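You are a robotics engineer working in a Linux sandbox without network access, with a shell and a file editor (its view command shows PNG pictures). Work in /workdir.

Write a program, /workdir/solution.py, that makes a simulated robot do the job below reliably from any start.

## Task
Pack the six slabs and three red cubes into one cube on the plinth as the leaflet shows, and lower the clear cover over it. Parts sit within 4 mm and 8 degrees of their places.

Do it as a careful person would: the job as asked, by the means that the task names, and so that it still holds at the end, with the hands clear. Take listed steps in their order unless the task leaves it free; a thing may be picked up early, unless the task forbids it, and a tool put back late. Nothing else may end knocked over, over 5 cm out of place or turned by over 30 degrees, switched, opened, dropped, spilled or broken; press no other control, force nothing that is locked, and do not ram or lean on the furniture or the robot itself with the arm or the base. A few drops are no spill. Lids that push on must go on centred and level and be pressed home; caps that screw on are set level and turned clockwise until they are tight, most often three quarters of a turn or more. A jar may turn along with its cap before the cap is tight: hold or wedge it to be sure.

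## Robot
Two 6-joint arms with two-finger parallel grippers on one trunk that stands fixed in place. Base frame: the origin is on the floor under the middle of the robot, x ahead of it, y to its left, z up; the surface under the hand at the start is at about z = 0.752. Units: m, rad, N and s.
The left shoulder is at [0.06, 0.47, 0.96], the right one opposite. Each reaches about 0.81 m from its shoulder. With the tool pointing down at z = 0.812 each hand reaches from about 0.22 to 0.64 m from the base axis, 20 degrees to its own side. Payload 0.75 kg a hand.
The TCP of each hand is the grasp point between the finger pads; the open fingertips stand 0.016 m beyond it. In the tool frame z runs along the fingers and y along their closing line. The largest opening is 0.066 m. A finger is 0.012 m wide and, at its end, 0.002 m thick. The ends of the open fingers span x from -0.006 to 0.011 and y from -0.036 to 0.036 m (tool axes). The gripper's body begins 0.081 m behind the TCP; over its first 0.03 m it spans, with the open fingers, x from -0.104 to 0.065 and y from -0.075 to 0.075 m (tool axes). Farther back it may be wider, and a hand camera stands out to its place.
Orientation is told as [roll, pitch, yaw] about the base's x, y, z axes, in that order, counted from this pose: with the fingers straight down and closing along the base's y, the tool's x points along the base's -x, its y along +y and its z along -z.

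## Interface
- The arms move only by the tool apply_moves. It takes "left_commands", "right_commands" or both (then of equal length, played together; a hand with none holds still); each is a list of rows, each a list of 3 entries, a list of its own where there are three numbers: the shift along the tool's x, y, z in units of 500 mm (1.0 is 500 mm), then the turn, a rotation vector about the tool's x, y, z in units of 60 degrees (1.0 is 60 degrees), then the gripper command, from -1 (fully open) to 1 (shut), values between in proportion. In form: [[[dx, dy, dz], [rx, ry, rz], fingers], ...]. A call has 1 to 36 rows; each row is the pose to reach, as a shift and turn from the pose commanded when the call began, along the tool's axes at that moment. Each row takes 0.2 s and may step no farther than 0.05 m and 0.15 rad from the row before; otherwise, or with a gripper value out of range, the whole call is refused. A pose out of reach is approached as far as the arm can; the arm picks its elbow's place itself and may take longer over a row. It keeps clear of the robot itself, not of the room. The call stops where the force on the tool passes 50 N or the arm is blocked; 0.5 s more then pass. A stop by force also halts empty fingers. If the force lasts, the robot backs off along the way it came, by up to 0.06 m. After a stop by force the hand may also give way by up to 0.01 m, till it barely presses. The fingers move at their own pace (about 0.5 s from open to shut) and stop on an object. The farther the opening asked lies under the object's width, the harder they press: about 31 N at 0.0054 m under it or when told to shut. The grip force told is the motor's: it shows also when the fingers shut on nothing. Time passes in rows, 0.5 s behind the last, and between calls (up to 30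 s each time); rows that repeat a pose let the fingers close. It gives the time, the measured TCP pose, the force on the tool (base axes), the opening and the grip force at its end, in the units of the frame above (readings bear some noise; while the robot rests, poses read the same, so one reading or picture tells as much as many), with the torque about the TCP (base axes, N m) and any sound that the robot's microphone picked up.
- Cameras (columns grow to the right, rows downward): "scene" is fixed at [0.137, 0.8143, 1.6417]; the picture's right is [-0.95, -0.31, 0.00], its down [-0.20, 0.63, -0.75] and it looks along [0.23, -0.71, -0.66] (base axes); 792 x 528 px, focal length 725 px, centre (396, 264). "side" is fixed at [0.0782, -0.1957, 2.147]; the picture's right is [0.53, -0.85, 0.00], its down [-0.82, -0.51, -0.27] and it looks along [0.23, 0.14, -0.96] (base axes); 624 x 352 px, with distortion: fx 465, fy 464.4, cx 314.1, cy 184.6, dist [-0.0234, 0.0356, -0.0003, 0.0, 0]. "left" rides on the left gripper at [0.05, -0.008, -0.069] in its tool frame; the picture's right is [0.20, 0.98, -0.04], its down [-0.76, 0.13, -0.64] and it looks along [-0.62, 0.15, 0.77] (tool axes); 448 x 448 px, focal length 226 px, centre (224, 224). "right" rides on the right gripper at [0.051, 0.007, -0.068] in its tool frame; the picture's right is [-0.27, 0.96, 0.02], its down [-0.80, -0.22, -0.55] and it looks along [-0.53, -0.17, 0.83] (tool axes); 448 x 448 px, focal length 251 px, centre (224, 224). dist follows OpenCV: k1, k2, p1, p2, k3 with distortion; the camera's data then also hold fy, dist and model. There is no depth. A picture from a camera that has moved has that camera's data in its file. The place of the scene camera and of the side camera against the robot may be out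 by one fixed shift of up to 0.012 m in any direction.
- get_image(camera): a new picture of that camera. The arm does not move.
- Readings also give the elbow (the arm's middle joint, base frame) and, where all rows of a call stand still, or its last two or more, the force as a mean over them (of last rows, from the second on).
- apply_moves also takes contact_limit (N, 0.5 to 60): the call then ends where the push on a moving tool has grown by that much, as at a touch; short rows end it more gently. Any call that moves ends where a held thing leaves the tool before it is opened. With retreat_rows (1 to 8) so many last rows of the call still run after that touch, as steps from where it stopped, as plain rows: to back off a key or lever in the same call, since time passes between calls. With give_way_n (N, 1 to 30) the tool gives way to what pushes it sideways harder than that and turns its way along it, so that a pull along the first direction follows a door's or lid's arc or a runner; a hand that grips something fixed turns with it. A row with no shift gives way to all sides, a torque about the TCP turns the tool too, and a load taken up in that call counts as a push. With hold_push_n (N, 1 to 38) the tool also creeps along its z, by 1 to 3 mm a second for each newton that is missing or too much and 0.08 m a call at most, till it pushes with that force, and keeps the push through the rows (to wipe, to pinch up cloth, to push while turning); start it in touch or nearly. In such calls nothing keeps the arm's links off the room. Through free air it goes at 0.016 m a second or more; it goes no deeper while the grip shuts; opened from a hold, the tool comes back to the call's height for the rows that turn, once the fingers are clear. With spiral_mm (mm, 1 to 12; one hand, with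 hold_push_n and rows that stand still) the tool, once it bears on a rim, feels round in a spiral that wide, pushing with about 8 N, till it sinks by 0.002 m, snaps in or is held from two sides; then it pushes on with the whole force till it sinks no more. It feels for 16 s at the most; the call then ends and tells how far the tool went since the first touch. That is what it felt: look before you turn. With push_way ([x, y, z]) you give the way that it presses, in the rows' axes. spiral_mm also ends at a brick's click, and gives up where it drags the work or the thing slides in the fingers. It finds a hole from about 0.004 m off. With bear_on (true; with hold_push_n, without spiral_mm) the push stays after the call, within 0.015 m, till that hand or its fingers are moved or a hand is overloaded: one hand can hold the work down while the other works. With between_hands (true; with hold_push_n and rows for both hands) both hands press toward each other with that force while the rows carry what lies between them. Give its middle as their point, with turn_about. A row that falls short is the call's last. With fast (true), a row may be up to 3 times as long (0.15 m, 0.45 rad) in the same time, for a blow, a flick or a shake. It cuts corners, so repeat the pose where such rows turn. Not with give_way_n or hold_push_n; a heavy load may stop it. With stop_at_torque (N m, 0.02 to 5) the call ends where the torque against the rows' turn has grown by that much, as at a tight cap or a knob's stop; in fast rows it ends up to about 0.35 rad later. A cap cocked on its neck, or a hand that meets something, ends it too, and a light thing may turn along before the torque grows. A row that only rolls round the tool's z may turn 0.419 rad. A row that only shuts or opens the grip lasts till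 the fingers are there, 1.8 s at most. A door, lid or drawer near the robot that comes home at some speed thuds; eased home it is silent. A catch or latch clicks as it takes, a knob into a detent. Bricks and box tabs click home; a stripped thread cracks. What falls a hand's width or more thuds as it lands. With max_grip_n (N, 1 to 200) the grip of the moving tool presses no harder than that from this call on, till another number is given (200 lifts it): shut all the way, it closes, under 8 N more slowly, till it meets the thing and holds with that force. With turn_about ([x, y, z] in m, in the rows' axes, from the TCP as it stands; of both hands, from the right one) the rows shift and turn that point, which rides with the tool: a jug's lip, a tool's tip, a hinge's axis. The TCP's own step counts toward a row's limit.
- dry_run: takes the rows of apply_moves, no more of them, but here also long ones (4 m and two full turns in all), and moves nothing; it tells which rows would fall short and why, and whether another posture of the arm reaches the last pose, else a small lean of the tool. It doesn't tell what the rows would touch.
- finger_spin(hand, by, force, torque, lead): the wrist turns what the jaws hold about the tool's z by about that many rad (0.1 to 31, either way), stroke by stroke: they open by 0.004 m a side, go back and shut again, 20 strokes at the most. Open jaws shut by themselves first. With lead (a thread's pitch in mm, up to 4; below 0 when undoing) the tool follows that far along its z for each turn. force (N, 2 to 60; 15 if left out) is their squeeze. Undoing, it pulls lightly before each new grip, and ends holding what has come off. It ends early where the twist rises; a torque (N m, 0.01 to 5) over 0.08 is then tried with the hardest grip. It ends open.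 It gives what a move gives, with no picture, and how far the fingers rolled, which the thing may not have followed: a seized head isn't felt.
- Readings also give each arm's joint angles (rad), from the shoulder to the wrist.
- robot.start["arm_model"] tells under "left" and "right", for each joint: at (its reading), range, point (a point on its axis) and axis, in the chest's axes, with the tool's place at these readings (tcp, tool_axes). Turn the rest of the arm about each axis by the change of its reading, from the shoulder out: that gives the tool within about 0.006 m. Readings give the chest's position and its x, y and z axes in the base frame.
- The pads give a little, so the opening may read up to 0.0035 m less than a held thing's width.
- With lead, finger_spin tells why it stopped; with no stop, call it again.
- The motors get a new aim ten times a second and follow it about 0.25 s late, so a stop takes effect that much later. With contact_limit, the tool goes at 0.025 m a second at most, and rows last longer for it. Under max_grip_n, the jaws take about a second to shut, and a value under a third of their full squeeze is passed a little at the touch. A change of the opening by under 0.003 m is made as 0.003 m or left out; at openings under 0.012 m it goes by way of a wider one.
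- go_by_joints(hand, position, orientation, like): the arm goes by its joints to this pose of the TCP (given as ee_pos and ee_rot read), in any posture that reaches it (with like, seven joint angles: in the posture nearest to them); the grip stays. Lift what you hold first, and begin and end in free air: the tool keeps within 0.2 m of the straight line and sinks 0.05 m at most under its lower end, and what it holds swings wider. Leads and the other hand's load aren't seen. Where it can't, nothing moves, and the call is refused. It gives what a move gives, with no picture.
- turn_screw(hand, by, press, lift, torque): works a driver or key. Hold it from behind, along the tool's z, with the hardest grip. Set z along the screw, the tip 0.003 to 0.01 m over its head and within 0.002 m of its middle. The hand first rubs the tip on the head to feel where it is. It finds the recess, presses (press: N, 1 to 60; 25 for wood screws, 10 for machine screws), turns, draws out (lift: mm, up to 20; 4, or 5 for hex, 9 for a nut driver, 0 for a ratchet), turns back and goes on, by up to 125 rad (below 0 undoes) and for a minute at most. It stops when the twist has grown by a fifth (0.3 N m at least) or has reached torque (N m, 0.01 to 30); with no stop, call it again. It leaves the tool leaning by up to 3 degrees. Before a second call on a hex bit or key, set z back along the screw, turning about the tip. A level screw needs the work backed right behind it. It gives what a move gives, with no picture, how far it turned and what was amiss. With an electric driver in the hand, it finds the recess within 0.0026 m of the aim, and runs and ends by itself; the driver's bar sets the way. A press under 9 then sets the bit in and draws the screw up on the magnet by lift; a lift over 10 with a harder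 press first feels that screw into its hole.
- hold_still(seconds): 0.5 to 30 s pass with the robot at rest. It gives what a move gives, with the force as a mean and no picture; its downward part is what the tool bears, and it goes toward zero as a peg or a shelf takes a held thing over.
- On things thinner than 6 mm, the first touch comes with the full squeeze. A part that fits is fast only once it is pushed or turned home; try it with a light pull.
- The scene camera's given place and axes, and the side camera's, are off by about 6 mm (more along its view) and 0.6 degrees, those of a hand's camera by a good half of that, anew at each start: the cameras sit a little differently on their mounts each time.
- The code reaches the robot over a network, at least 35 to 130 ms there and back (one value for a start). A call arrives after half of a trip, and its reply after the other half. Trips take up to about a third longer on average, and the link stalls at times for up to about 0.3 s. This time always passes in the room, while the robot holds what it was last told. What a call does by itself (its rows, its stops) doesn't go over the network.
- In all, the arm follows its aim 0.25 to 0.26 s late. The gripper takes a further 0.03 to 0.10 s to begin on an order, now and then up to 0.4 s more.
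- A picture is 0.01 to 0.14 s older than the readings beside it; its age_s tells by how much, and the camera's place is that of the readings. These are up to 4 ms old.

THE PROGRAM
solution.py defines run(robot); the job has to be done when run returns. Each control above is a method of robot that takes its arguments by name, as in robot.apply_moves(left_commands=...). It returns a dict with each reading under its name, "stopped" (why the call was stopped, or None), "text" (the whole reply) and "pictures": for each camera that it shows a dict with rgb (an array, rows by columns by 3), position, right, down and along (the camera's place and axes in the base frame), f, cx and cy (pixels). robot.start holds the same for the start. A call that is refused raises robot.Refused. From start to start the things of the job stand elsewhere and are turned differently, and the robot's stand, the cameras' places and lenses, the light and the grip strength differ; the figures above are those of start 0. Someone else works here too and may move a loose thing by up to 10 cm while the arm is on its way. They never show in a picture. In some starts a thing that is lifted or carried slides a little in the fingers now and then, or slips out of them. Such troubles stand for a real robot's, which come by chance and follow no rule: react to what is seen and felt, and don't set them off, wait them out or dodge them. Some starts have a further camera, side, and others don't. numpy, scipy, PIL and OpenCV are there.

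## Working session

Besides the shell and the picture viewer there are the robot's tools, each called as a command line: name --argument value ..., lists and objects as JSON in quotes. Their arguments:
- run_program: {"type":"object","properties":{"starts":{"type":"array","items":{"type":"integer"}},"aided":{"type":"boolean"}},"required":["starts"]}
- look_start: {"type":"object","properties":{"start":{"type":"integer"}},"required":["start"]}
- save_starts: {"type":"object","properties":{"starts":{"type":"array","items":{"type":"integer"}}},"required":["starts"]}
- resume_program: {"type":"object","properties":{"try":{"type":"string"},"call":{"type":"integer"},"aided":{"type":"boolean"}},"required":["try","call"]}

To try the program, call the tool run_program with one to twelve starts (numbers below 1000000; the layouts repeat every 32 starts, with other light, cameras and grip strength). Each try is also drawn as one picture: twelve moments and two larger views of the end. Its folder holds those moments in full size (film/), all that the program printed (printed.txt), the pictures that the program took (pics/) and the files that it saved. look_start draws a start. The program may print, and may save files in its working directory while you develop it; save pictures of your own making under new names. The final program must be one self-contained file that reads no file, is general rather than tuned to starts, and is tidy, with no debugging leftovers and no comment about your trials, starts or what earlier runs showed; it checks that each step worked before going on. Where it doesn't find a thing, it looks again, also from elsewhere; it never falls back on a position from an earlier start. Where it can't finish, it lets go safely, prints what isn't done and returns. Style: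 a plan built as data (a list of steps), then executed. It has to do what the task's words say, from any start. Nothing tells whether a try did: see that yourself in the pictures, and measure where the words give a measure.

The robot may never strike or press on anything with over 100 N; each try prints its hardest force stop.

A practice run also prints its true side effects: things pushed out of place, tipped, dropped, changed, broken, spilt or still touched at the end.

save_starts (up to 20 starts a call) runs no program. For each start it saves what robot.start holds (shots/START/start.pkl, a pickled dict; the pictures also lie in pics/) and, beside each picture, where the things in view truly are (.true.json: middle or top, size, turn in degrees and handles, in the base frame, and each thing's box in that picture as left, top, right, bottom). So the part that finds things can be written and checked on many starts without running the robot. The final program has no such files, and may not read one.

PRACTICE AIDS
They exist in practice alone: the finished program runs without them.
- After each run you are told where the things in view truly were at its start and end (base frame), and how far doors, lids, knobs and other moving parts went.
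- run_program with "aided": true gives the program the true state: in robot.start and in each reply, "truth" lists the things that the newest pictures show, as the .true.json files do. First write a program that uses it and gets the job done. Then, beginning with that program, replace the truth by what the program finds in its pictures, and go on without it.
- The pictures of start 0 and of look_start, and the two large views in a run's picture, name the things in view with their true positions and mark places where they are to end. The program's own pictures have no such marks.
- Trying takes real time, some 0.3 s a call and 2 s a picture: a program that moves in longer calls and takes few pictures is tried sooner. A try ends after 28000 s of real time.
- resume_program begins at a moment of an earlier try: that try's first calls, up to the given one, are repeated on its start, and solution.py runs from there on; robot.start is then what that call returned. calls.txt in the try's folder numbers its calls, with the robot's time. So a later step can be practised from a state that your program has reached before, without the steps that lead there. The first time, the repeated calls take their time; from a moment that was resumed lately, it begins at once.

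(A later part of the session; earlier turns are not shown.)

```bash
cd /workdir && cat src/a_geometry.py src/b_belief.py
```

```text
"""Packs the block cube on its plinth as the leaflet shows and lowers the cover over it.

The hand cameras follow the edges of all things of the job, and one Kalman filter holds their
poses together with the errors of the arms. The plinth is drawn into easy reach of both hands,
packed step by step, covered and pushed back. Each step is looked at before the next begins.
"""
import itertools
from collections import namedtuple

import cv2
import numpy as np
from scipy.linalg import block_diag
from scipy.spatial.transform import Rotation

MM = 0.001
DEG = np.pi / 180
X, Y, Z = np.eye(3)
FINGERS_DOWN = np.diag([-1.0, 1.0, -1.0])
CUBE_TURNS = Rotation.create_group("O").as_matrix().round()
inverse = np.linalg.inv
norm = np.linalg.norm


class Setback(Exception):
    """A move did not have the wanted result; the step may be tried again."""


# ---------------------------------------------------------------------------------- geometry

def rotation(vector):
    return cv2.Rodrigues(np.asarray(vector, float))[0]


def pose(position=(0, 0, 0), axes=np.eye(3)):
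    matrix = np.eye(4)
    matrix[:3, :3], matrix[:3, 3] = axes, position
    return matrix


def carry(matrix, points):
    """Points given in a pose's own frame, in the frame that the pose is given in."""
    return np.asarray(points) @ matrix[:3, :3].T + matrix[:3, 3]


def moved(matrix, shift=(0, 0, 0), turn=(0, 0, 0)):
    """The pose shifted, and turned about its own origin."""
    return pose(matrix[:3, 3] + shift, rotation(turn) @ matrix[:3, :3])


def twist(start, end):
    """The shift and the turn, six numbers, that lead from one pose to another."""
    turn = Rotation.from_matrix(end[:3, :3] @ start[:3, :3].T).as_rotvec()
    return np.r_[end[:3, 3] - start[:3, 3], turn]


def unit(vectors):
    return vectors / np.maximum(norm(vectors, axis=-1, keepdims=True), 1e-12)


def heading_of(vector):
    return np.arctan2(vector[1], vector[0])


def grid(*values):
    return np.stack(np.meshgrid(*values, indexing="ij"), -1).reshape(-1, len(values))


def box_distance(points, half):
    """Signed distance of points from a box about the origin."""
    beyond = np.abs(points) - half
    return norm(np.maximum(beyond, 0), axis=-1) + np.minimum(beyond.max(-1), 0)


# ------------------------------------------------------------------------------------ shapes
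# The kit's proportions; its true size is one common factor, which is measured.

CELL = 24 * MM
PLAY = 0.2 * MM
PLINTH_HALF, PLINTH_HEIGHT = 55 * MM, 24 * MM
RECESS_HALF, RIM_HEIGHT = 36.4 * MM, 4 * MM
COVER_HALF, COVER_HEIGHT, COVER_TRIM = 41.6 * MM, 75.2 * MM, 4 * MM
KNOB_RADIUS, KNOB_TOP = 11.8 * MM, 101.2 * MM
BOARD_HALF, BOARD_BORDER = np.array([85, 98, 5.4]) * MM, 5 * MM
FINGERTIP, PAD_MIDDLE, PAD_HALF, WIDEST = 15.5 * MM, 3.7 * MM, 5 * MM, 66 * MM
FLARE = {-1: 0.35, 1: 0.22}  # how a finger widens behind its tip, toward the tool's -x and +x

LIGHT, DARK, RED, GREEN, BLUE, GOLD = CONTRAST_BITS = 1 << np.arange(6)
HUES = {"red": RED, "green": GREEN, "blue": BLUE, "cream": GOLD}

# An edge joins two faces, which leave it along "wing" and "other". "contrast" holds the ways in
# which its first face may stand out. A faint edge counts only while its second face, which is
# "depth" wide, is seen broadly enough to part it from the next edge.
Edge = namedtuple("Edge", "start end wing other contrast bevel depth", defaults=(0, 1e3))
# "patch" is the level rectangle, as middle and half sizes, that shows a thing's colour from above.
Shape = namedtuple("Shape", "edges solids half patch")


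def shape(edges, solids, half, patch=None):
    return Shape(Edge(*map(np.array, zip(*edges))), np.reshape(solids, (-1, 2, 3)), half, patch or (half * Z, half))


def box_between(corner, opposite):
    """A box as its middle and its half sizes."""
    return (corner + opposite) / 2, abs(corner - opposite) / 2


def sides(half):
    """For each side of a rectangle: its outward direction and its two ends."""
    for out, along in ((X, Y), (Y, X), (-X, Y), (-Y, X)):
        yield out, (out - along) * half, (out + along) * half


def block_shape(colour, cells):
    half = np.array(cells) * CELL / 2 - PLAY * (X + Y)
    bright, up, bevel = HUES[colour] | LIGHT, half * Z, 0.5 * MM
    edges = []
    for out, a, b in sides(half):
        edges.append(Edge(a + up, b + up, -out, -Z, bright, bevel))
        edges.append(Edge(a - up, b - up, -out, Z, bright | DARK, bevel, 2 * half[2]))
    for corner in grid((-1, 1), (-1, 1), (0,)):
        edges.append(Edge(corner * half - up, corner * half + up, -corner * X, -corner * Y,
                          bright | DARK, bevel))
    return shape(edges, [(np.zeros(3), half)], half)


def plinth_shape():
    half = np.array([PLINTH_HALF, PLINTH_HALF, PLINTH_HEIGHT / 2])
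    top, floor, bevel = half * Z, (half[2] - RIM_HEIGHT) * Z, 0.7 * MM
    edges, solids = [], [(-RIM_HEIGHT / 2 * Z, half - RIM_HEIGHT / 2 * Z)]
    for (out, a, b), (_, c, d) in zip(sides(PLINTH_HALF), sides(RECESS_HALF)):
        edges.append(Edge(a + top, b + top, -out, -Z, LIGHT, bevel))
        edges.append(Edge(c + top, d + top, out, -Z, LIGHT | DARK | RED | GREEN, bevel))
        solids.append(box_between(a + top, d + floor))
    return shape(edges, solids, half)


def board_shape():
    top, edges = BOARD_HALF * Z, []
    for (out, a, b), (_, c, d) in zip(sides(BOARD_HALF), sides(BOARD_HALF - BOARD_BORDER)):
        edges.append(Edge(a + top, b + top, -out, -Z, LIGHT, 0.7 * MM))
        edges.append(Edge(c + top, d + top, out, out, LIGHT))
    return shape(edges, [(np.zeros(3), BOARD_HALF)], BOARD_HALF)


def cover_shape(axis):
    """The gold trim above and below, with the knob toward an axis. The walls mirror so much that they hide things."""
    half = np.where(axis, COVER_HEIGHT / 2, COVER_HALF)
    knob = np.where(axis, (KNOB_TOP - COVER_HEIGHT) / 2, KNOB_RADIUS)
    top, foot = half * Z, (COVER_TRIM - half[2]) * Z
    inner, crown = ((foot, 1.4 * MM), knob * Z) if axis is Z else ((-top, COVER_TRIM), knob * (0.3, 0, 0.5))
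    edges, solids = [], [((half + knob) * axis, knob)]
    for level, inset, wing, other in ((top, 0, -1, -Z), (top, COVER_TRIM, 1, -Z),
                                      (foot, -0.6 * MM, -1, -Z), (*inner, 1, Z)):
        for out, a, b in sides(half - inset):
            edges.append(Edge(a + level, b + level, wing * out, other, GOLD | LIGHT))
    solids += [box_between(a + top, b - top - 3 * MM * out) for out, a, b in sides(half)]
    return shape(edges, solids, half, (solids[0][0] + crown, 0.7 * knob))


def finger_shape(opening):
    """The straight edges near the fingertips, in the tool's frame."""
    ends = np.array([(-0.9, 0, 16), (-14.8, 3.75, -24), (0, 0, 15.1), (8, 0, 15.1),
                     (8.8, 1, 16), (14.4, 13.5, -12)]) * MM
    edges = []
    for side in (-1, 1):
        a, b, c, d, e, f = ends * (1, side, 1) + (side * opening / 2 - 0.5 * MM) * Y
        edges += [Edge(a, b, X, X, DARK), Edge(c, d, -Z, -Z, DARK), Edge(e, f, -X, -X, DARK)]
    return shape(edges, [], np.zeros(3))


def finger_points(opening, side, depths):
    """Points on the surface of one finger, at these distances behind its tip."""
    across, out, depth = grid((-1, -0.5, 0, 0.5, 1), (0, 1), depths).T
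    half_width = PAD_HALF + np.where(across > 0, FLARE[1], FLARE[-1]) * depth
    thickness = 1.5 * MM + 0.45 * depth
    return np.c_[PAD_MIDDLE + across * half_width, side * (opening / 2 + out * thickness),
                 FINGERTIP - depth]


STANDING, LYING = (2, 1, 2), (2, 2, 1)
FORMS = {"board": [board_shape()], "plinth": [plinth_shape()], "cover": [cover_shape(Z), cover_shape(X)],
         "red": [block_shape("red", (1, 1, 1))],
         "green": [block_shape("green", STANDING), block_shape("green", LYING)],
         "blue": [block_shape("blue", STANDING), block_shape("blue", LYING)],
         "cream": [block_shape("cream", LYING), block_shape("cream", STANDING)]}
KIT = {"blue": 2, "green": 2, "plinth": 1, "cover": 1, "cream": 2, "red": 3, "board": 2}
FLAT = ("board", "plinth")
TABLE_GUESS = 0.752
ROBOT_PLATE = np.array([(0, 0, 0.7), (0.175, 0.7, 0.139)])
WORK_AREA = np.array([(0.2, -0.5), (0.72, 0.55)])


# ------------------------------------------------------------------------------------ belief

def spread(across, up, tilt, turn):
    """The covariance of a pose, from deviations in mm and degrees."""
    return np.diag([across * MM, across * MM, up * MM, tilt * DEG, tilt * DEG, turn * DEG]) ** 2


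# How a thing may move: in any way, flat on what bears it, or hardly at all.
LOOSE, LEVEL, WEDGED = spread(1, 0.7, 1, 1.5), spread(1, 0.02, 0.02, 0.8), spread(0.1, 0.02, 0.02, 0.1)


def screw_map(frame):
    """Takes a shift and turn in a frame's axes to a twist about the base's origin."""
    axes = frame[:3, :3]
    return np.block([[axes, np.cross(frame[:3, 3], axes.T).T], [0 * axes, axes]])


class Belief:
    """A Kalman filter over the errors of all uncertain values and frames."""

    def __init__(self):
        self.items, self.cov = [], np.zeros((0, 0))

    def add(self, item, cov):
        start = len(self.cov)
        self.items.append(item)
        self.cov = block_diag(self.cov, cov)
        return slice(start, len(self.cov))

    def state(self):
        return [item.value for item in self.items], self.cov.copy()

    def restore(self, state):
        self.cov = state[1].copy()
        for item, value in zip(self.items, state[0]):
            item.value = value

    def correct(self, change):
        for item in self.items:
            item.correct(change[item.span])

    def solve(self, rows, misses, weights):
        """The change that these measurements ask for, and the covariance after them."""
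        weighted = rows.T * weights
        cov = np.linalg.solve(np.eye(len(self.cov)) + self.cov @ (weighted @ rows), self.cov)
        return cov @ (weighted @ misses), (cov + cov.T) / 2


class Value:
    def __init__(self, belief, value, cov):
        self.belief, self.value = belief, value
        self.span = belief.add(self, cov)

    def correct(self, change):
        self.value = self.value + change

    def rows(self):
        return np.eye(len(self.belief.cov))[self.span]

    def cov(self):
        return self.belief.cov[self.span, self.span]

    def widened(self, cov):
        """A covariance of this value as one of the whole state."""
        return self.rows().T @ cov @ self.rows()

    def loosen(self, cov):
        self.belief.cov += self.widened(cov)

    def reset(self, value, cov, memory=0.0):
        """Begins anew at this value; "memory" is the share of the old error that stays."""
        self.value = value
        self.belief.cov[self.span] *= memory
        self.belief.cov[:, self.span] *= memory
        self.loosen(cov)

    def pin(self, indices, misses, deviations):
        """Takes in that some entries are known to be off by these amounts."""
        change, self.belief.cov = self.belief.solve(
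            self.rows()[indices], np.array(misses), np.array(deviations) ** -2.0)
        self.belief.correct(change)


class Frame(Value):
    """An uncertain pose within a parent frame."""

    def __init__(self, belief, parent, value, cov):
        super().__init__(belief, value, cov)
        self.parent = parent

    def correct(self, change):
        self.value = moved(self.value, change[:3], change[3:])

    def ground(self):
        return self.parent.place() if self.parent else np.eye(4)

    def place(self):
        return self.ground() @ self.value

    def lever(self):
        return screw_map(self.ground() @ pose(self.value[:3, 3]))

    def motion(self):
        """How the frame moves with each entry of the filter's state."""
        return self.lever() @ self.rows() + (self.parent.motion() if self.parent else 0)

    def attach(self, parent):
        """From now on the frame moves with this parent."""
        relative = self.motion() - parent.motion()
        self.value, self.parent = inverse(parent.place()) @ self.place(), parent
        step = np.eye(len(self.belief.cov))
        step[self.span] = np.linalg.solve(self.lever(), relative)
        self.belief.cov = step @ self.belief.cov @ step.T


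class Body(Frame):
    """A thing of the job. Its frame lies in its middle."""

    def __init__(self, kind, parent, form, size):
        super().__init__(parent.belief, parent, np.eye(4), np.zeros((6, 6)))
        self.kind, self.shape, self.size = kind, form, size
        self.known, self.seen_from, self.missed, self.hues = False, [], 0, {}
        self.freedom = self.full_freedom = LEVEL if kind in FLAT else LOOSE

    def half(self):
        return self.shape.half * self.size.value

    def wander(self, amount):
        """The covariance of a move by about so many mm and degrees."""
        return amount ** 2 * self.freedom

    def fitting_turns(self, form):
        """The quarter turns after which the body fills the same room as one of this shape; level ones, if any."""
        turns = [turn for turn in CUBE_TURNS if norm(abs(turn) @ self.shape.half - form.half) < MM
                 and norm(turn @ self.shape.solids[0, 0] - form.solids[0, 0]) < MM]
        return [turn for turn in turns if turn[2, 2] == 1] or turns

    def upright(self, form, seat):
        """Names the axes anew for a seat in which the body has this shape; returns the seat in those axes."""
        turn = pose(axes=max(self.fitting_turns(form), key=lambda turn: seat[2, :3] @ turn[2]).T)
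        self.value, self.shape = self.value @ turn, form
        return seat @ turn

    def corners(self):
        return grid((-1, 1), (-1, 1), (-1, 1)) * self.half()


class Linkage(Value):
    """An arm's six joints; the uncertain value is what their readings are off by."""

    JOINTS = [0, 1, 3, 4, 5, 6]

    def __init__(self, belief, start, side):
        super().__init__(belief, np.zeros(6), np.diag([0.6, 0.7, 1.0, 1.5, 2.0, 2.5]) ** 2 * DEG ** 2)
        model = start["arm_model"][side]
        chest = pose(start["chest position"], np.transpose(start["chest axes"]))
        self.zero, self.limits, points, axes = (
            np.array(model[name])[self.JOINTS] for name in ("at", "range", "point", "axis"))
        self.points, self.axes = carry(chest, points), unit(axes @ chest[:3, :3].T)
        self.tcp = chest @ pose(model["tcp"], Rotation.from_matrix(model["tool_axes"]).as_matrix().T)
        self.angles = self.zero

    def forward(self, angles):
        """The tool's pose, and each joint's twist about the base's origin."""
        link, points, axes = np.eye(4), [], []
        for point, axis, turn in zip(self.points, self.axes, angles - self.zero):
            points.append(carry(link, point))
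            axes.append(link[:3, :3] @ axis)
            turned = rotation(axis * turn)
            link = link @ pose(point - turned @ point, turned)
        return link @ self.tcp, np.c_[np.cross(points, axes), axes].T

    def backward(self, goal, angles):
        """The angles near the given ones that bring the tool to the goal, or None."""
        for _ in range(25):
            tool, screws = self.forward(angles)
            miss = twist(tool, goal)
            if norm(miss) < 1e-6:
                return angles
            step = np.linalg.solve(screws, screw_map(pose(tool[:3, 3])) @ miss)
            angles = angles + step * min(1, 0.5 / np.abs(step).max())
        return None

    def place(self):
        return self.forward(self.angles + self.value)[0]

    def motion(self):
        return self.forward(self.angles + self.value)[1] @ self.rows()


class Hand:
    """What is known of one hand: where its tool and its camera are and how wide it is open."""

    SLACK = spread(1.2, 1.2, 0.5, 0.4)
    JITTER = spread(0.35, 0.35, 0.12, 0.12)

    def __init__(self, belief, start, side):
        self.side = side
        self.linkage = Linkage(belief, start, side)
        self.tool = Frame(belief, self.linkage, np.eye(4), self.SLACK)
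        self.bracket = inverse(self.told(start)) @ camera_pose(start["pictures"][side])
        self.depthwise = np.r_[self.bracket[:3, 2] * 4.5 * MM, 0, 0, 0]
        self.camera = Frame(belief, self.tool, self.bracket,
                            spread(2.5, 2.5, 0.25, 0.25) + np.outer(self.depthwise, self.depthwise))
        self.opening = start[side + "_grip_width"]
        self.fingers = Body("fingers", self.tool, None, Value(belief, np.ones(3), np.zeros((3, 3))))

    def told(self, reading):
        """The tool's pose as a reading tells it."""
        axes = Rotation.from_euler("xyz", reading[self.side + "_ee_rot"]).as_matrix()
        return pose(reading[self.side + "_ee_pos"], axes @ FINGERS_DOWN)

    def follow(self, told, near=None):
        """Takes in a new told pose. The farther the arm went, the more its slack has changed."""
        angles = self.linkage.backward(told, self.linkage.angles if near is None else near)
        travel = norm((angles - self.linkage.angles) * (5, 5, 4, 2, 2, 1.2))
        memory = np.exp(-travel)
        slack = memory * twist(np.eye(4), self.tool.value)
        self.tool.reset(moved(np.eye(4), slack[:3], slack[3:]),
                        (1 - memory ** 2) * self.SLACK + min(1, 0.1 + 30 * travel) * self.JITTER, memory)
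        self.linkage.angles = angles


def camera_pose(picture):
    axes = np.transpose([picture["right"], picture["down"], picture["along"]])
    return pose(picture["position"], Rotation.from_matrix(axes).as_matrix())
```

```bash
cd /workdir && cat src/c_vision.py
```

```text
# ------------------------------------------------------------------------------------ vision

# For each contrast bit, the mix of the logarithms of red, green and blue that shows it.
MIXES = np.float32([(0.2, 0.2, 0.2), (-0.2, -0.2, -0.2), (1, -0.9, 0), (-0.6, 1.1, -0.4),
                    (-0.6, 0.1, 0.6), (0, 0.7, -0.6)])
HALF_SURE = 0.025
DIRECTIONS = 12
CREASE = 0.25
SIGHT = 0.35

# How a thing moves against the tool as the fingers shut on it, and as it slides between them.
GRASP = np.diag([0.5 * MM, 1 * MM, 0.5 * MM, 1.2 * DEG, 0.5 * DEG, 1.5 * DEG]) ** 2
SLIP = np.diag([0.7 * MM, 0.1 * MM, 0.7 * MM, 0.2 * DEG, 1.2 * DEG, 0.2 * DEG]) ** 2

# Limits of hue (degrees), saturation and brightness for the upper face of each kind of thing.
COLOURS = {"red": ((-25, 0.25, 0.38), (30, 1, 1)), "green": ((62, 0.12, 0.3), (165, 1, 1)),
           "blue": ((185, 0.15, 0.36), (240, 1, 1)), "cream": ((0, 0, 0.55), (105, 0.56, 1)),
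           "plinth": ((-3, 0.27, 0.25), (48, 0.8, 1)), "cover": ((-3, 0.24, 0.38), (48, 0.9, 1)),
           "board": ((230, 0.04, 0.12), (372, 0.38, 0.8))}
BROWNER = 9  # by so many degrees of hue a wooden cube differs from a red one, at least

# What a new find must reach: the share of its edges in sight, the share of those that the picture
# bears out, the number of such edges, and the share of its upper face that has its colour.
PROOF = {"board": (0.5, 0.8, 8, 0.45), "plinth": (0.75, 0.8, 6, 0.6), "cover": (0.7, 0.8, 6, 0.8),
         "block": (0.8, 0.87, 4, 0.8)}

Samples = namedtuple("Samples", "points normals contrast weight owner edge")
Match = namedtuple("Match", "share found edges")
UNSEEN = Match(0, 0, 0)


def pooled(matches):
    shares, found, edges = np.transpose(matches)
    return Match(shares.max(), np.average(found, weights=shares + 1e-9), edges.sum())


def edge_sight(form, size, eyes):
    """For eyes in a shape's frame and each edge: how surely it shows, its normal, its bevel's shift.

    The normal stands on the plane through the eye and the edge, toward the edge's first face. An
    outline shows surely; a crease between two faces shows only if they are lit differently.
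    """
    edges = form.edges
    along = unit(edges.end - edges.start)
    rays = (edges.start + edges.end) / 2 * size - eyes[..., None, :]
    normals = unit(np.cross(along, rays))
    first, second = (normals * edges.wing).sum(-1), (normals * edges.other).sum(-1)
    outline = first * second > 0
    crease = ((rays * (edges.wing + edges.other)).sum(-1) > 0) & (along[:, 2] == 0)
    shows = np.maximum(outline, CREASE * crease) * (abs(second) * edges.depth > 0.018 * norm(rays, axis=-1))
    outer = np.where((abs(first) < abs(second))[..., None], edges.wing, edges.other)
    offsets = np.where(outline[..., None], outer, (edges.wing + edges.other) / 2)
    return shows, normals * np.sign(first)[..., None], offsets * edges.bevel[:, None]


class View:
    """One picture of a hand camera."""

    def __init__(self, picture, hand):
        self.hand, self.camera = hand, hand.camera
        self.focal, self.centre = picture["f"], np.array([picture["cx"], picture["cy"]]) - 0.5
        self.colours = cv2.GaussianBlur(np.float32(picture["rgb"]), (0, 0), 0.7)
        self.logs = np.log(self.colours + 20)
        self.hsv = cv2.cvtColor(cv2.GaussianBlur(self.colours / 255, (0, 0), 1), cv2.COLOR_RGB2HSV)
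        slopes = np.array([[cv2.Sobel(self.logs @ mix, -1, *order) / 8 for order in ((1, 0), (0, 1))]
                           for mix in MIXES])
        steepness = norm(slopes, axis=1, keepdims=True)
        self.slopes = slopes * steepness / (steepness ** 2 + HALF_SURE ** 2)
        self.maps = {}
        fingers = [carry(hand.tool.place(), finger_points(hand.opening, side, (0, 0.065)))
                   for side in (-1, 1)]
        self.free = 1 - self.paint(fingers, 5)

    def eye(self):
        return self.camera.place()[:3, 3]

    def project(self, points):
        local = carry(inverse(self.camera.place()), points)
        return local[..., :2] * self.focal / np.maximum(local[..., 2:], 0.005) + self.centre

    def land(self, pixels, height):
        """Where the rays through pixels meet a level plane; flat and long rays are left out."""
        rays = np.c_[pixels - self.centre, np.full(len(pixels), self.focal)]
        rays = unit(rays) @ self.camera.place()[:3, :3].T
        drop = self.eye()[2] - height
        rays = rays[-rays[:, 2] > max(0.55, drop / SIGHT)]
        return self.eye() - rays * drop / rays[:, 2:]

    def paint(self, hulls, margin):
        """A mask of the convex hulls of these sets of points."""
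        mask = np.zeros(self.logs.shape[:2], np.float32)
        for points in hulls:
            cv2.fillConvexPoly(mask, cv2.convexHull(np.int32(self.project(points).round())), 1)
        return cv2.dilate(mask, np.ones((2 * margin + 1,) * 2))

    def coloured(self, kind):
        low, high = np.float32(COLOURS[kind])
        return ((self.hsv - low) % 360 < high - low + 0.01).all(2) * self.free

    @staticmethod
    def read(image, pixels):
        """The image's values at an array of places; 0 outside."""
        places = np.float32(pixels).reshape(-1, 2)
        padded = np.resize(places, (len(places) // 1024 + 1, 1024, 2))
        values = cv2.remap(image, padded, None, cv2.INTER_LINEAR).reshape((-1,) + image.shape[2:])
        return values[:len(places)].reshape(pixels.shape[:-1] + image.shape[2:])

    def edge_map(self, contrast, direction, blur):
        """How much each pixel's neighbourhood looks like an edge of this kind."""
        if (contrast, direction) not in self.maps:
            angle = np.float32(2 * np.pi * direction / DIRECTIONS)
            rise = np.max([slope[0] * np.cos(angle) + slope[1] * np.sin(angle)
                           for slope, bit in zip(self.slopes, CONTRAST_BITS) if contrast & bit], 0)
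            rise = np.square(np.square(np.maximum(rise, 0))) * (1 if contrast == DARK else self.free)
            self.maps[contrast, direction] = np.uint8(255 * rise)
        if (contrast, direction, blur) not in self.maps:
            self.maps[contrast, direction, blur] = cv2.GaussianBlur(self.maps[contrast, direction], (0, 0), blur)
        return self.maps[contrast, direction, blur]

    def likeness(self, points, normals, contrast, blur):
        """For each edge, how well the picture agrees with it at each of its points."""
        across = normals @ self.camera.place()[:3, :2]
        turns = np.arctan2(across[:, 1], across[:, 0]) / (2 * np.pi)
        keys = contrast * DIRECTIONS + np.int32(np.round(turns * DIRECTIONS)) % DIRECTIONS
        pixels, scores = self.project(points), np.zeros(points.shape[:2])
        for key in np.unique(keys):
            scores[keys == key] = self.read(self.edge_map(*divmod(key, DIRECTIONS), blur), pixels[keys == key])
        return scores

    def measure(self, samples, reach):
        """For each sample: how many pixels off its edge lies, how sure that is, pixels per metre."""
        camera = self.camera.place()
        across = samples.normals @ camera[:3, :2]
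        gain = self.focal / norm(across, axis=1) / carry(inverse(camera), samples.points)[:, 2]
        across = unit(across)[:, None]
        steps = np.arange(-reach - 1, reach + 1.1, 0.5)
        line = self.project(samples.points)[:, None] + across * steps[:, None]
        along = across[..., ::-1] * (1, -1)
        profile = np.mean([self.read(self.colours, line + along * k) for k in (-1.5, 0, 1.5)], 0)
        rise = np.log((profile[:, 3:-1] + 20) / (profile[:, 1:-3] + 20))
        rise = np.maximum(rise @ MIXES.T * (samples.contrast[:, None, None] & CONTRAST_BITS > 0), 0).max(2)
        steep = norm(profile[:, 2:] - profile[:, :-2], axis=2)
        before, peak, after = steep[:, :-2], steep[:, 1:-1], steep[:, 2:]
        rise = rise * ((peak >= before) & (peak > after) & (peak > 2))
        places = steps[2:-2] + 0.25 * (after - before) / np.maximum(2 * peak - before - after, 1e-3)
        best = np.arange(len(rise)), (rise * np.exp(-(steps[2:-2] / reach) ** 2)).argmax(1)
        sure = rise[best] ** 4 / (rise[best] ** 4 + HALF_SURE ** 4)
        return np.clip(places[best], -reach, reach), sure, gain


class Scene:
    """The things of the job, as the hand cameras have seen them."""

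    def __init__(self, belief):
        self.belief, self.random = belief, np.random.default_rng(0)
        self.sought = None
        self.table = Frame(belief, None, pose(TABLE_GUESS * Z), spread(0, 8, 0, 0))
        self.size = Value(belief, np.ones(3), np.full((3, 3), 0.04 ** 2))
        board_size = Value(belief, np.ones(3), np.diag([0.05, 0.05, 0]) ** 2)
        self.bodies = [Body(kind, self.table, FORMS[kind][0], board_size if kind == "board" else self.size)
                       for kind, count in KIT.items() for _ in range(count)]
        self.plinth, self.cover = (body for body in self.bodies if body.kind in ("plinth", "cover"))

    def known(self, *kinds):
        return [body for body in self.bodies if body.known and (body.kind in kinds or not kinds)]

    def riders(self, carrier):
        return [body for body in self.known() if body.parent is carrier]

    def sample(self, view, bodies):
        """Points on the edges of these bodies that nothing hides, and each body's share in sight."""
        eye, parts = view.eye(), []
        for owner, body in enumerate(bodies):
            place, size, edges = body.place(), body.size.value, body.shape.edges
            shows, normals, offsets = edge_sight(body.shape, size, carry(inverse(place), eye))
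            starts, ends = (carry(place, points * size + offsets) for points in edges[:2])
            lengths = norm(unit(starts - eye) - unit(ends - eye), axis=1) * view.focal
            counts = np.minimum(np.int32(lengths / 4), 30) * (shows > 0)
            edge = np.repeat(np.arange(len(counts)), counts)
            part = (np.arange(len(edge)) - (np.cumsum(counts) - counts)[edge] + 1) / (counts[edge] + 1)
            weight = shows[edge] if body.parent is view.hand.tool and body.kind in HUES else np.ones(len(edge))
            parts.append(Samples(starts[edge] + (ends - starts)[edge] * part[:, None],
                                 normals[edge] @ place[:3, :3].T, edges.contrast[edge] | DARK * (weight < 1),
                                 weight, np.full(len(edge), owner), 100 * owner + edge))
        points, _, contrast, _, owner, _ = columns = list(map(np.concatenate, zip(*parts)))
        pixels = view.project(points)
        shown = (abs(pixels - view.centre) < view.centre - 6).all(1)
        shown &= (contrast == DARK) | (view.read(view.free, pixels) > 0.99) & ~self.hidden(eye, points, bodies, owner)
        total = np.maximum(np.bincount(owner, minlength=len(bodies)), 1)
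        return (Samples(*(column[shown] for column in columns)),
                np.bincount(owner[shown], minlength=len(bodies)) / total)

    def hidden(self, eye, points, bodies, owner):
        """Which of the points lie behind their own body's main solid, or behind or just past another body."""
        hidden, lengths = np.zeros(len(points), bool), norm(points - eye, axis=1)
        for index, body in enumerate(bodies + [other for other in self.known() if other not in bodies]):
            inward, own = inverse(body.place()), owner == index
            origin, rays = carry(inward, eye), (points - eye) @ inward[:3, :3].T + 1e-12
            growth, last = np.where(own, -0.8, 1)[:, None] * MM, 1 - np.where(own, 1.5, 7) * MM / lengths
            for rank, (middle, half) in enumerate(body.shape.solids * body.size.value):
                near, far = ((middle - origin + sign * np.sign(rays) * (half + growth)) / rays for sign in (-1, 1))
                hidden |= (near.max(1) < np.minimum(far.min(1), last)) & (far.min(1) > 0) & (~own | (rank == 0))
        return hidden

    def leverage(self, view, bodies, samples):
        """How each sample moves against the camera with each entry of the filter's state."""
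        slopes, camera = np.zeros(samples.points.shape + (len(self.belief.cov),)), view.camera.motion()
        for owner, body in enumerate(bodies):
            own, place, motion = samples.owner == owner, body.place(), body.motion() - camera
            points = samples.points[own]
            growth = place[:3, :3] * (carry(inverse(place), points) / body.size.value)[:, None]
            slopes[own] = (motion[:3] + np.cross(points[:, None], np.eye(3)) @ motion[3:]
                           + growth @ body.size.rows())
        return slopes

    def align(self, view, bodies, cov):
        """Moves the belief, within a covariance, to where the bodies' edges suit the picture best.

        Random trials are drawn along the directions that show most, then narrowed to the best.
        """
        change, (variances, axes) = np.zeros(len(cov)), np.linalg.eigh(cov)
        basis = axes * np.sqrt(np.maximum(variances, 0))
        for _ in range(9):
            samples = self.sample(view, bodies)[0]
            samples = Samples(*(column[::len(column) // 300 + 1] for column in samples))
            if len(samples.points) < 10:
                break
            slopes = self.leverage(view, bodies, samples)
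            gain = view.focal / norm(samples.points - view.eye(), axis=1) / np.sqrt(len(slopes))
            _, sizes, modes = np.linalg.svd(np.einsum("n,ni,nij->nj", gain, samples.normals, slopes) @ basis, False)
            if norm(sizes) < 0.8:
                break
            basis = basis @ modes[:9].T
            trials = self.random.standard_normal((9, 700))
            points = samples.points[:, None] + (slopes @ basis @ trials).transpose(0, 2, 1)
            blur = 6 if norm(sizes) > 7 else 3 if norm(sizes) > 2.5 else 1.2
            scores = samples.weight @ view.likeness(points, samples.normals, samples.contrast, blur)
            best = trials[:, np.argsort(-scores)[:25]]
            self.belief.correct(basis @ best.mean(1))
            change += basis @ best.mean(1)
            basis = basis @ np.linalg.cholesky(np.cov(best) + 0.1 * np.eye(9))
        return change

    def match(self, view, bodies, cov=None):
        """Fits the belief to the bodies' edges in a view and tells how well each was found."""
        before = self.belief.state()
        change = self.align(view, bodies, before[1] if cov is None else cov)
        for reach in (5, 4, 3, 2.5, 2.5):
            samples, shares = self.sample(view, bodies)
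            if len(samples.points) < 8:
                self.belief.restore(before)
                return [UNSEEN] * len(bodies)
            misses, sure, gain = view.measure(samples, reach)
            rows = np.einsum("n,ni,nij->nj", gain, samples.normals, self.leverage(view, bodies, samples))
            left, variances = misses, 0.4 + 0.1 * np.bincount(samples.edge)[samples.edge]
            for _ in range(3):
                weights = sure / (1 + (2.5 * left / reach) ** 2) ** 2 / variances
                target, after = self.belief.solve(rows, misses + rows @ change, weights)
                left = misses - rows @ (target - change)
            self.belief.correct(target - change)
            change = target
        self.belief.cov = after
        hits, matches = sure * (abs(left) < 1.5), [UNSEEN] * len(bodies)
        for owner, share in enumerate(shares):
            own = samples.owner == owner
            if own.sum() >= 8:
                edges = sum(hits[samples.edge == edge].mean() > 0.5 for edge in set(samples.edge[own]))
                matches[owner] = Match(share, np.average(hits[own], weights=samples.weight[own]), edges)
        return matches

    @staticmethod
    def top_pixels(view, body, places, count):
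        """For each pose of a body, a grid of pixels on the patch that shows its colour."""
        middle, half = body.shape.patch
        probes = (grid(*[np.linspace(-0.65, 0.65, count)] * 2, (0,)) * half + middle) * body.size.value
        return view.project(probes @ places[:, :3, :3].transpose(0, 2, 1) + places[:, None, :3, 3])

    def plausible(self, view, body):
        """Whether a body's upper face has its colour, and a block's is plain and borne by something."""
        pixels, = self.top_pixels(view, body, body.place()[None], 9)
        lowest = carry(body.place(), body.corners())[:, 2].min() - self.table.place()[2, 3]
        trace("plausible", body, view.read(view.coloured(body.kind), pixels).mean(), np.ptp(view.read(view.logs, pixels), axis=0).max(), lowest)
        return (view.read(view.coloured(body.kind), pixels).mean() >= PROOF.get(body.kind, PROOF["block"])[3]
                and (body.kind not in HUES or np.ptp(view.read(view.logs, pixels), axis=0).max() < 0.42)
                and (-8 * MM < lowest < 24 * MM or self.over_plinth(body.place()[:2, 3]))
                and (body.kind != "red" or self.hue(view, body) < self.reddest(view.hand) + BROWNER))

    def hue(self, view, body):
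        pixels, = self.top_pixels(view, body, body.place()[None], 5)
        return np.median((view.read(view.hsv, pixels.round())[:, 0] + 180) % 360 - 180)

    def reddest(self, hand):
        """The least hue that one of the red cubes has for this hand's camera."""
        return min((np.median(body.hues[hand]) for body in self.known("red") if hand in body.hues), default=np.inf)

    def weed_out(self, view, seen):
        """Forgets a cube that was taken for red but is browner than the others."""
        cubes = [body for body, match in seen.items()
                 if body.kind == "red" and body.parent is self.table and match.share > 0.9]
        for body in cubes:
            body.hues.setdefault(view.hand, []).append(self.hue(view, body))
        for body in cubes:
            body.known = np.median(body.hues[view.hand]) < self.reddest(view.hand) + BROWNER
            trace("weed", body)

    def over_plinth(self, spots):
        return self.plinth.known & (norm(spots - self.plinth.place()[:2, 3], axis=-1) < 0.08)

    def guesses(self, view, body):
        """Likely shapes and poses of a body in a view, from its colour and its edges.

        A body that is sought may lie on another face, or higher up on the plinth.
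        """
        taken = view.paint([carry(other.place(), other.corners()) for other in self.known()
                            if other.kind == body.kind or other.kind in HUES], 0)
        mask = cv2.erode(view.coloured(body.kind) * (1 - taken), np.ones((5, 5)))
        pixels, size, found = np.argwhere(mask[::2, ::2])[:, ::-1] * 2.0, body.size.value, []
        levels = [0] if body.kind in FLAT else np.array([9, 23, 45, 68]) * MM
        stances = list(itertools.product(FORMS[body.kind], levels))
        for body.shape, level in stances if body.kind == self.sought else stances[:1]:
            middle = self.table.place()[2, 3] + level + body.half()[2]
            spots = view.land(pixels, middle + body.shape.patch[0][2] * size[2])[:, :2]
            within = ((spots > WORK_AREA[0]) & (spots < WORK_AREA[1])).all(1)
            spots = spots[within & (self.over_plinth(spots) | (level == levels[0]))]
            if len(spots):
                found += self.best_poses(view, body, spots, middle)
        found = [guess[1:] for guess in sorted(found, key=lambda guess: -guess[0]) if guess[0] > 0]
        return found[:14 if body.kind == self.sought else 6]

    def best_poses(self, view, body, spots, height):
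        """The few level poses near these spots that suit a view best: score, shape and pose."""
        form, size = body.shape, body.size.value
        step = 2.5 * MM + form.half.max() / 30
        span = (360 if form.patch[0][0] else 90 if form.half[0] == form.half[1] else 180) * DEG
        spots = np.unique(np.round(spots / step), axis=0) * step
        yaws = heading_of(body.place()[:3, 0]) + np.arange(-span / 2, span / 2, 1.2 * step / form.half.max())
        places = np.tile([pose(height * Z, rotation(yaw * Z)) for yaw in yaws], (len(spots), 1, 1))
        places[:, :2, 3] = np.repeat(spots, len(yaws), 0) - places[:, :2, :3] @ (form.patch[0] * size)
        fills = view.read(view.coloured(body.kind), self.top_pixels(view, body, places, 4)).mean(1)
        keep = np.argsort(-fills)[:8000]
        places, fills, turns = places[keep], fills[keep], yaws[keep % len(yaws)]
        middles, back = places[:, :3, 3], places[:, :3, :3].transpose(0, 2, 1)
        shows, normals, _ = edge_sight(form, size, (back @ (view.eye() - middles)[..., None])[..., 0])
        index, edge = np.nonzero(shows)
        points = np.linspace(form.edges.start, form.edges.end, 9, axis=1)[:, 1::2] * size
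        likeness = view.likeness(points[edge] @ back[index] + middles[index, None], (normals @ back)[index, edge],
                                 form.edges.contrast[edge], 6 if body.kind == "board" else 3)
        scores = np.bincount(index, likeness.sum(1)) * fills
        for _ in range(5):
            best = scores.argmax()
            yield scores[best], form, places[best]
            near = norm(middles - middles[best], axis=1) < 0.5 * form.half.max()
            scores[near & (np.cos((turns - turns[best]) * 2 * np.pi / span) > 0.5)] = 0

    def find(self, view, body):
        """Looks for a body whose place is not known. Of a mere glimpse, the place is kept as a hint."""
        body.attach(self.table)
        body.freedom, flat = body.full_freedom, body.kind in FLAT
        before, hint, results = self.belief.state(), body.value, []
        anywhere = spread(100, 0.6, 0.1, 60) if flat else spread(100, 6, 6, 60)
        near = spread(5, 0.1, 0.1, 3) if flat else spread(2, 3, 6, 6)
        for body.shape, place in self.guesses(view, body):
            body.reset(inverse(self.table.place()) @ place, anywhere)
            match, = self.match(view, [body], body.widened(near) + body.size.widened(body.size.cov()))
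            trace("find", view, body, match)
            if np.all(np.array(match) >= PROOF.get(body.kind, PROOF["block"])[:3]):
                if self.plausible(view, body):
                    results.append((match, body.shape, self.belief.state()))
            elif match.found > 0.95 and match.share > 0.4:
                hint = pose(body.value[:3, 3], hint[:3, :3])
            self.belief.restore(before)
        if not results:
            body.value = hint
            return None
        match, body.shape, state = max(results, key=lambda result: result[0].found + 0.3 * result[0].share)
        self.belief.restore(state)
        body.known, body.seen_from, body.missed, body.hues = True, [], 0, {}
        return match

    def track(self, view):
        """Follows the known bodies that are not held, looks for the others, and returns those seen."""
        standing = [body for body in self.known() if body.parent is not view.hand.tool]
        for body in standing:
            body.loosen(body.wander(0.1))
        before, seen = self.belief.state(), dict.fromkeys(standing)
        while seen:
            matches = self.match(view, list(seen))
            trace("track", view, seen, matches)
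            seen = {body: match for body, match in zip(seen, matches) if match.found > 0.55}
            if len(seen) == sum(match.share > 0 for match in matches):
                break
            self.belief.restore(before)
        for body in sorted(standing, key=lambda body: -body.half()[0]):
            if match := self.regain(view, body, seen):
                seen[body] = match
        for kind in KIT:
            for body in self.bodies:
                if body.kind == kind and not body.known:
                    if not (match := self.find(view, body)):
                        break
                    seen[body] = match
        for body, match in seen.items():
            if match.share > 0.4 and match.found > 0.72:
                body.missed = 0
                if all(norm(eye - view.eye()) > 0.025 for eye in body.seen_from):
                    body.seen_from.append(view.eye())
        self.weed_out(view, seen)
        return seen

    def regain(self, view, body, seen):
        """Looks round about for a body, with all that it bears, if too little of it was found."""
        sight, group = view.eye() - body.place()[:3, 3], [body] + self.riders(body)
        if body.parent is self.plinth and (self.riders(view.hand.tool) or not self.plinth.known or self.plinth.missed
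                                           or self.cover.parent is self.plinth and body is not self.cover):
            return None
        shares = self.sample(view, group)[1]
        first = pooled([seen.get(other, UNSEEN)._replace(share=share) for other, share in zip(group, shares)])
        if first.found > 0.75 or first.share < 0.3 or norm(sight) > SIGHT or unit(sight)[2] < 0.55:
            return None
        before, results = self.belief.state(), []
        for amount in [3, 7] + [25] * 4 * (len(group) > 1 and not first.found):
            body.loosen(body.wander(amount))
            match = pooled(self.match(view, group))
            if match.found > max(0.72, first.found + 0.08) and match.edges >= 3 + 6 * (amount > 7):
                results.append((match.found - 0.012 * min(amount, 10), match, self.belief.state()))
            self.belief.restore(before)
        if not results:
            body.missed += not first.found and first.share > 0.6
            trace("again", view, body, first, first.found)
            return None
        _, match, state = max(results, key=lambda result: result[0])
        trace("again", view, body, match, first.found)
        self.belief.restore(state)
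        return match

    def fit_held(self, views, body):
        """Fits a held body to views with different backgrounds; tells how much of it was found.

        It is taken to have slid or turned in the fingers only if that suits the views much better.
        """
        before, gripped, results = self.belief.state(), body.value, []
        slips = (0, 0), (0, 2.5), (3, 2), (5, 1), (7, 1.5), (10, 1.5), (13, 1.5)
        for (slide, amount), order in itertools.product(slips, itertools.permutations(views)):
            body.correct(np.r_[-slide * MM * body.ground()[2, :3], 0, 0, 0])
            body.loosen(amount ** 2 * SLIP)
            found = np.mean([self.match(view, [body])[0].found for view in order[-1:] + order][1:])
            doubt = 0.07 * bool(amount) + 0.02 * norm(twist(gripped, body.value)[[0, 4]] / (MM, DEG))
            results.append((found - doubt, found, self.belief.state()))
            self.belief.restore(before)
        _, found, state = max(results, key=lambda result: result[0])
        self.belief.restore(state)
        trace("hold", body.kind, "%.2f>%.2f" % (results[0][1], found), twist(gripped, body.value) / np.repeat([MM, DEG], 3))
        return found

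    def clearance(self, points, ignore=()):
        """How far points are from the nearest known body; the least over the last axis."""
        least = box_distance(points - ROBOT_PLATE[0], ROBOT_PLATE[1])
        for body in self.known():
            if body not in ignore:
                local = carry(inverse(body.place()), points)
                for middle, half in body.shape.solids * body.size.value:
                    least = np.minimum(least, box_distance(local - middle, half))
                if body.kind == "cover":
                    least = np.minimum(least, box_distance(local, body.half()))
        return least.min(-1)
```

```bash
cd /workdir && cat src/d_arm.py
```

```text
# -------------------------------------------------------------------------------------- arms

class Arm(Hand):
    """Moves a hand to true poses, allowing for the friction and the sag of its joints."""

    # How far each joint rests from its command after turning backward and forward (rad); for the
    # shoulder, per metre that the wrist stands out.
    LAG = np.array([(1.5, 90, 15, 3.3, 3.5, 3.5), (-2, 11, -1, -2.1, -4.5, -3.2)]) * 1e-3
    SAG = 3.5 * MM  # so far the hand may hang below its aim

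    def __init__(self, robot, belief, side):
        super().__init__(belief, robot.start, side)
        self.robot, self.sign = robot, 1 if side == "left" else -1
        self.command, self.forward = self.linkage.angles, np.ones(6, int)
        self.grip, self.rest = -1.0, pose((0.3, 0.43 * self.sign, TABLE_GUESS + 0.24), FINGERS_DOWN)
        self.shoulder, elbow, wrist = self.linkage.points[[1, 2, 4]]
        self.length = norm(elbow - self.shoulder) + norm(wrist - elbow)
        self.wrist = carry(inverse(self.linkage.tcp), wrist)

    def stretch(self, goal):
        """How much of the arm's length a pose takes."""
        return norm(carry(goal, self.wrist) - self.shoulder) / self.length

    def drawn_in(self, goal):
        """The pose, shifted level toward the shoulder if that is needed to reach it."""
        arm = carry(goal, self.wrist) - self.shoulder
        allowed = np.sqrt((0.99 * self.length) ** 2 - arm[2] ** 2)
        return moved(goal, arm * (X + Y) * min(0, allowed / norm(arm[:2]) - 1))

    def solve(self, goal, near=None):
        """The joint readings at which the tool truly has this pose, or None."""
        linkage = self.linkage
        if near is None:
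            near = linkage.zero.copy()
            a, b = (carry(tool, self.wrist) - self.shoulder for tool in (linkage.tcp, goal))
            near[0] += (np.arctan2(b[1], b[0]) - np.arctan2(a[1], a[0])) * linkage.axes[0, 2]
            rest = inverse(linkage.forward(near)[0]) @ goal
            roll = np.arctan2(rest[1, 0] - rest[0, 1], rest[0, 0] + rest[1, 1])
            near[5] = (near[5] + roll * (linkage.axes[5] @ linkage.tcp[:3, 2]) + np.pi) % (2 * np.pi) - np.pi
        angles = linkage.backward(goal @ inverse(self.tool.value), near + linkage.value)
        return None if angles is None else angles - linkage.value

    def reaches(self, goal, bend=0.6):
        """Whether a pose is well inside the arm's range, with the wrist bent at least so far."""
        angles = self.solve(goal) if self.stretch(goal) < 0.98 else None
        low, high = self.linkage.limits.T + np.outer((1, -1), (0.2, 0.05, 0.2, 0.2, 0.2, 0.2))
        return angles is not None and angles[4] > bend and all((low < angles) & (angles < high))

    def bulk(self):
        """Points on the gripper's body and the camera, in the tool's frame."""
        body = grid(np.linspace(-104, 65, 12), np.linspace(-75, 75, 11), (-81,)) * MM
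        return np.vstack([body, carry(self.bracket, grid((-20, 0, 20), (-20, 0, 20), (-20, 2)) * MM)])

    def hull(self, opening):
        """Points on the whole hand, in the tool's frame."""
        depths = np.r_[0:24:3, 24:96:8] * MM
        return np.vstack([finger_points(opening, -1, depths), finger_points(opening, 1, depths), self.bulk()])

    def take(self, reading):
        self.opening = reading[self.side + "_grip_width"]
        self.follow(self.told(reading), np.array(reading[self.side + "_joint angles"])[Linkage.JOINTS])
        return reading["stopped"]

    def go_by_joints(self, told, **options):
        """Goes to a pose as the readings tell it. After this the command is known exactly."""
        rolls = Rotation.from_matrix(told[:3, :3] @ FINGERS_DOWN).as_euler("xyz")
        self.take(self.robot.go_by_joints(hand=self.side, position=told[:3, 3].tolist(),
                                          orientation=rolls.tolist(), **options))
        self.command = self.linkage.backward(told, self.linkage.angles)

    def settle(self):
        """Commands the present pose anew: a stop, or a row that falls short, shifts the robot's own command."""
        command = self.linkage.angles - self.LAG[self.forward, range(6)] * self.loads(self.linkage.angles)
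        self.go_by_joints(self.linkage.forward(command)[0], like=np.insert(command, 2, 0).tolist())

    def loads(self, angles):
        arm = carry(self.linkage.forward(angles)[0], self.wrist) - self.shoulder
        return np.array([1, norm(arm[:2]), 1, 1, 1, 1])

    def send(self, commands):
        """Plays joint commands, one to a row."""
        for first in range(0, len(commands), 21):
            part, back = commands[first:first + 21], inverse(self.linkage.forward(self.command)[0])
            steps = [twist(np.eye(4), back @ self.linkage.forward(angles)[0]) for angles in part]
            rows = [[(step[:3] / 0.5).tolist(), (step[3:] / (60 * DEG)).tolist(), self.grip] for step in steps]
            stopped = self.take(self.robot.apply_moves(**{self.side + "_commands": rows}))
            self.command = part[-1]
            trace("sent", self)
            if stopped:
                trace("stopped", stopped)
                self.settle()
                raise Setback(stopped)

    def run(self, path):
        """Leads the joints along a path. Where one turns back, its friction is taken up first."""
        commands, last = [self.command], self.linkage.angles
        for angles in path:
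            forward = np.where(abs(angles - last) > 3e-4, angles > last, self.forward)
            lags = self.LAG[forward, range(6)] * self.loads(angles)
            for aim in [last - lags] * any(forward[1:3] != self.forward[1:3]) + [angles - lags]:
                step = twist(*(self.linkage.forward(end)[0] for end in (commands[-1], aim)))
                rows = int(max(norm(step[:3]) / 0.045, norm(step[3:]) / 0.14, *abs(aim - commands[-1]) / 0.3)) + 1
                commands += list(np.linspace(commands[-1], aim, rows + 1)[1:])
            self.forward, last = forward, angles
        trace("aim", self, "run", last)
        self.send(commands[1:])

    def trim(self, point, shift):
        """Shifts a point of the tool a little, by the joints that slip most evenly."""
        screws = self.linkage.forward(self.linkage.angles)[1]
        slopes, ease = screws[:3] + np.cross(screws[3:].T, point).T, np.array([0.7, 0, 0, 0.5, 1, 0])
        turns = np.eye(6)[1] * (shift[2] + 0.5 * MM) / slopes[2, 1] * (not -1.2 * MM < shift[2] < self.SAG)
        turns += ease * (np.linalg.pinv(slopes[:2] * ease) @ (shift - slopes @ turns)[:2])
        forward = np.where(abs(turns) > 8e-4, turns > 0, self.forward)
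        play = (self.LAG[self.forward, range(6)] - self.LAG[forward, range(6)]) * self.loads(self.linkage.angles)
        self.forward = forward
        trace("aim", self, "trim", self.linkage.angles + turns)
        self.send([self.command + 0.8 * (turns + play)])

    def sink(self, depth):
        """Lets the shoulder down, so that the hand comes to bear lightly on what is under it."""
        turn = np.eye(6)[1] * depth / self.loads(self.linkage.angles)[1]
        self.send([self.command + turn / 2, self.command + turn])

    def line(self, goal, start, step):
        """Joint angles along the straight way from a posture to a pose."""
        end = self.solve(goal)
        if end is None or end[4] < 0.35:
            raise Setback(f"the {self.side} arm does not reach there")
        a, b = (self.linkage.forward(angles)[0] for angles in (start, end))
        turn = max(norm(twist(a, b)[3:]), abs(end[5] - start[5]) - abs(end[0] - start[0]))
        path = []
        for share in np.linspace(0, 1, int(max(norm(b[:3, 3] - a[:3, 3]) / step, turn / 0.12)) + 2)[1:]:
            near = start + share * (end - start)
            between = pose(a[:3, 3] + share * (b - a)[:3, 3], self.linkage.forward(near)[0][:3, :3])
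            angles = self.linkage.backward(between, near) if self.stretch(between) < 0.99 else None
            path.append(near if angles is None else angles)
        return path

    def move(self, *goals, step=25 * MM):
        """Goes straight from pose to pose."""
        path = [self.linkage.angles]
        for goal in goals:
            path += self.line(self.drawn_in(goal), path[-1], step)
        self.run(path[1:])

    def set_opening(self, opening):
        self.grip = float(np.clip(1 - 2 * opening / WIDEST, -1, 1))
        self.send([self.command] * 2)
```

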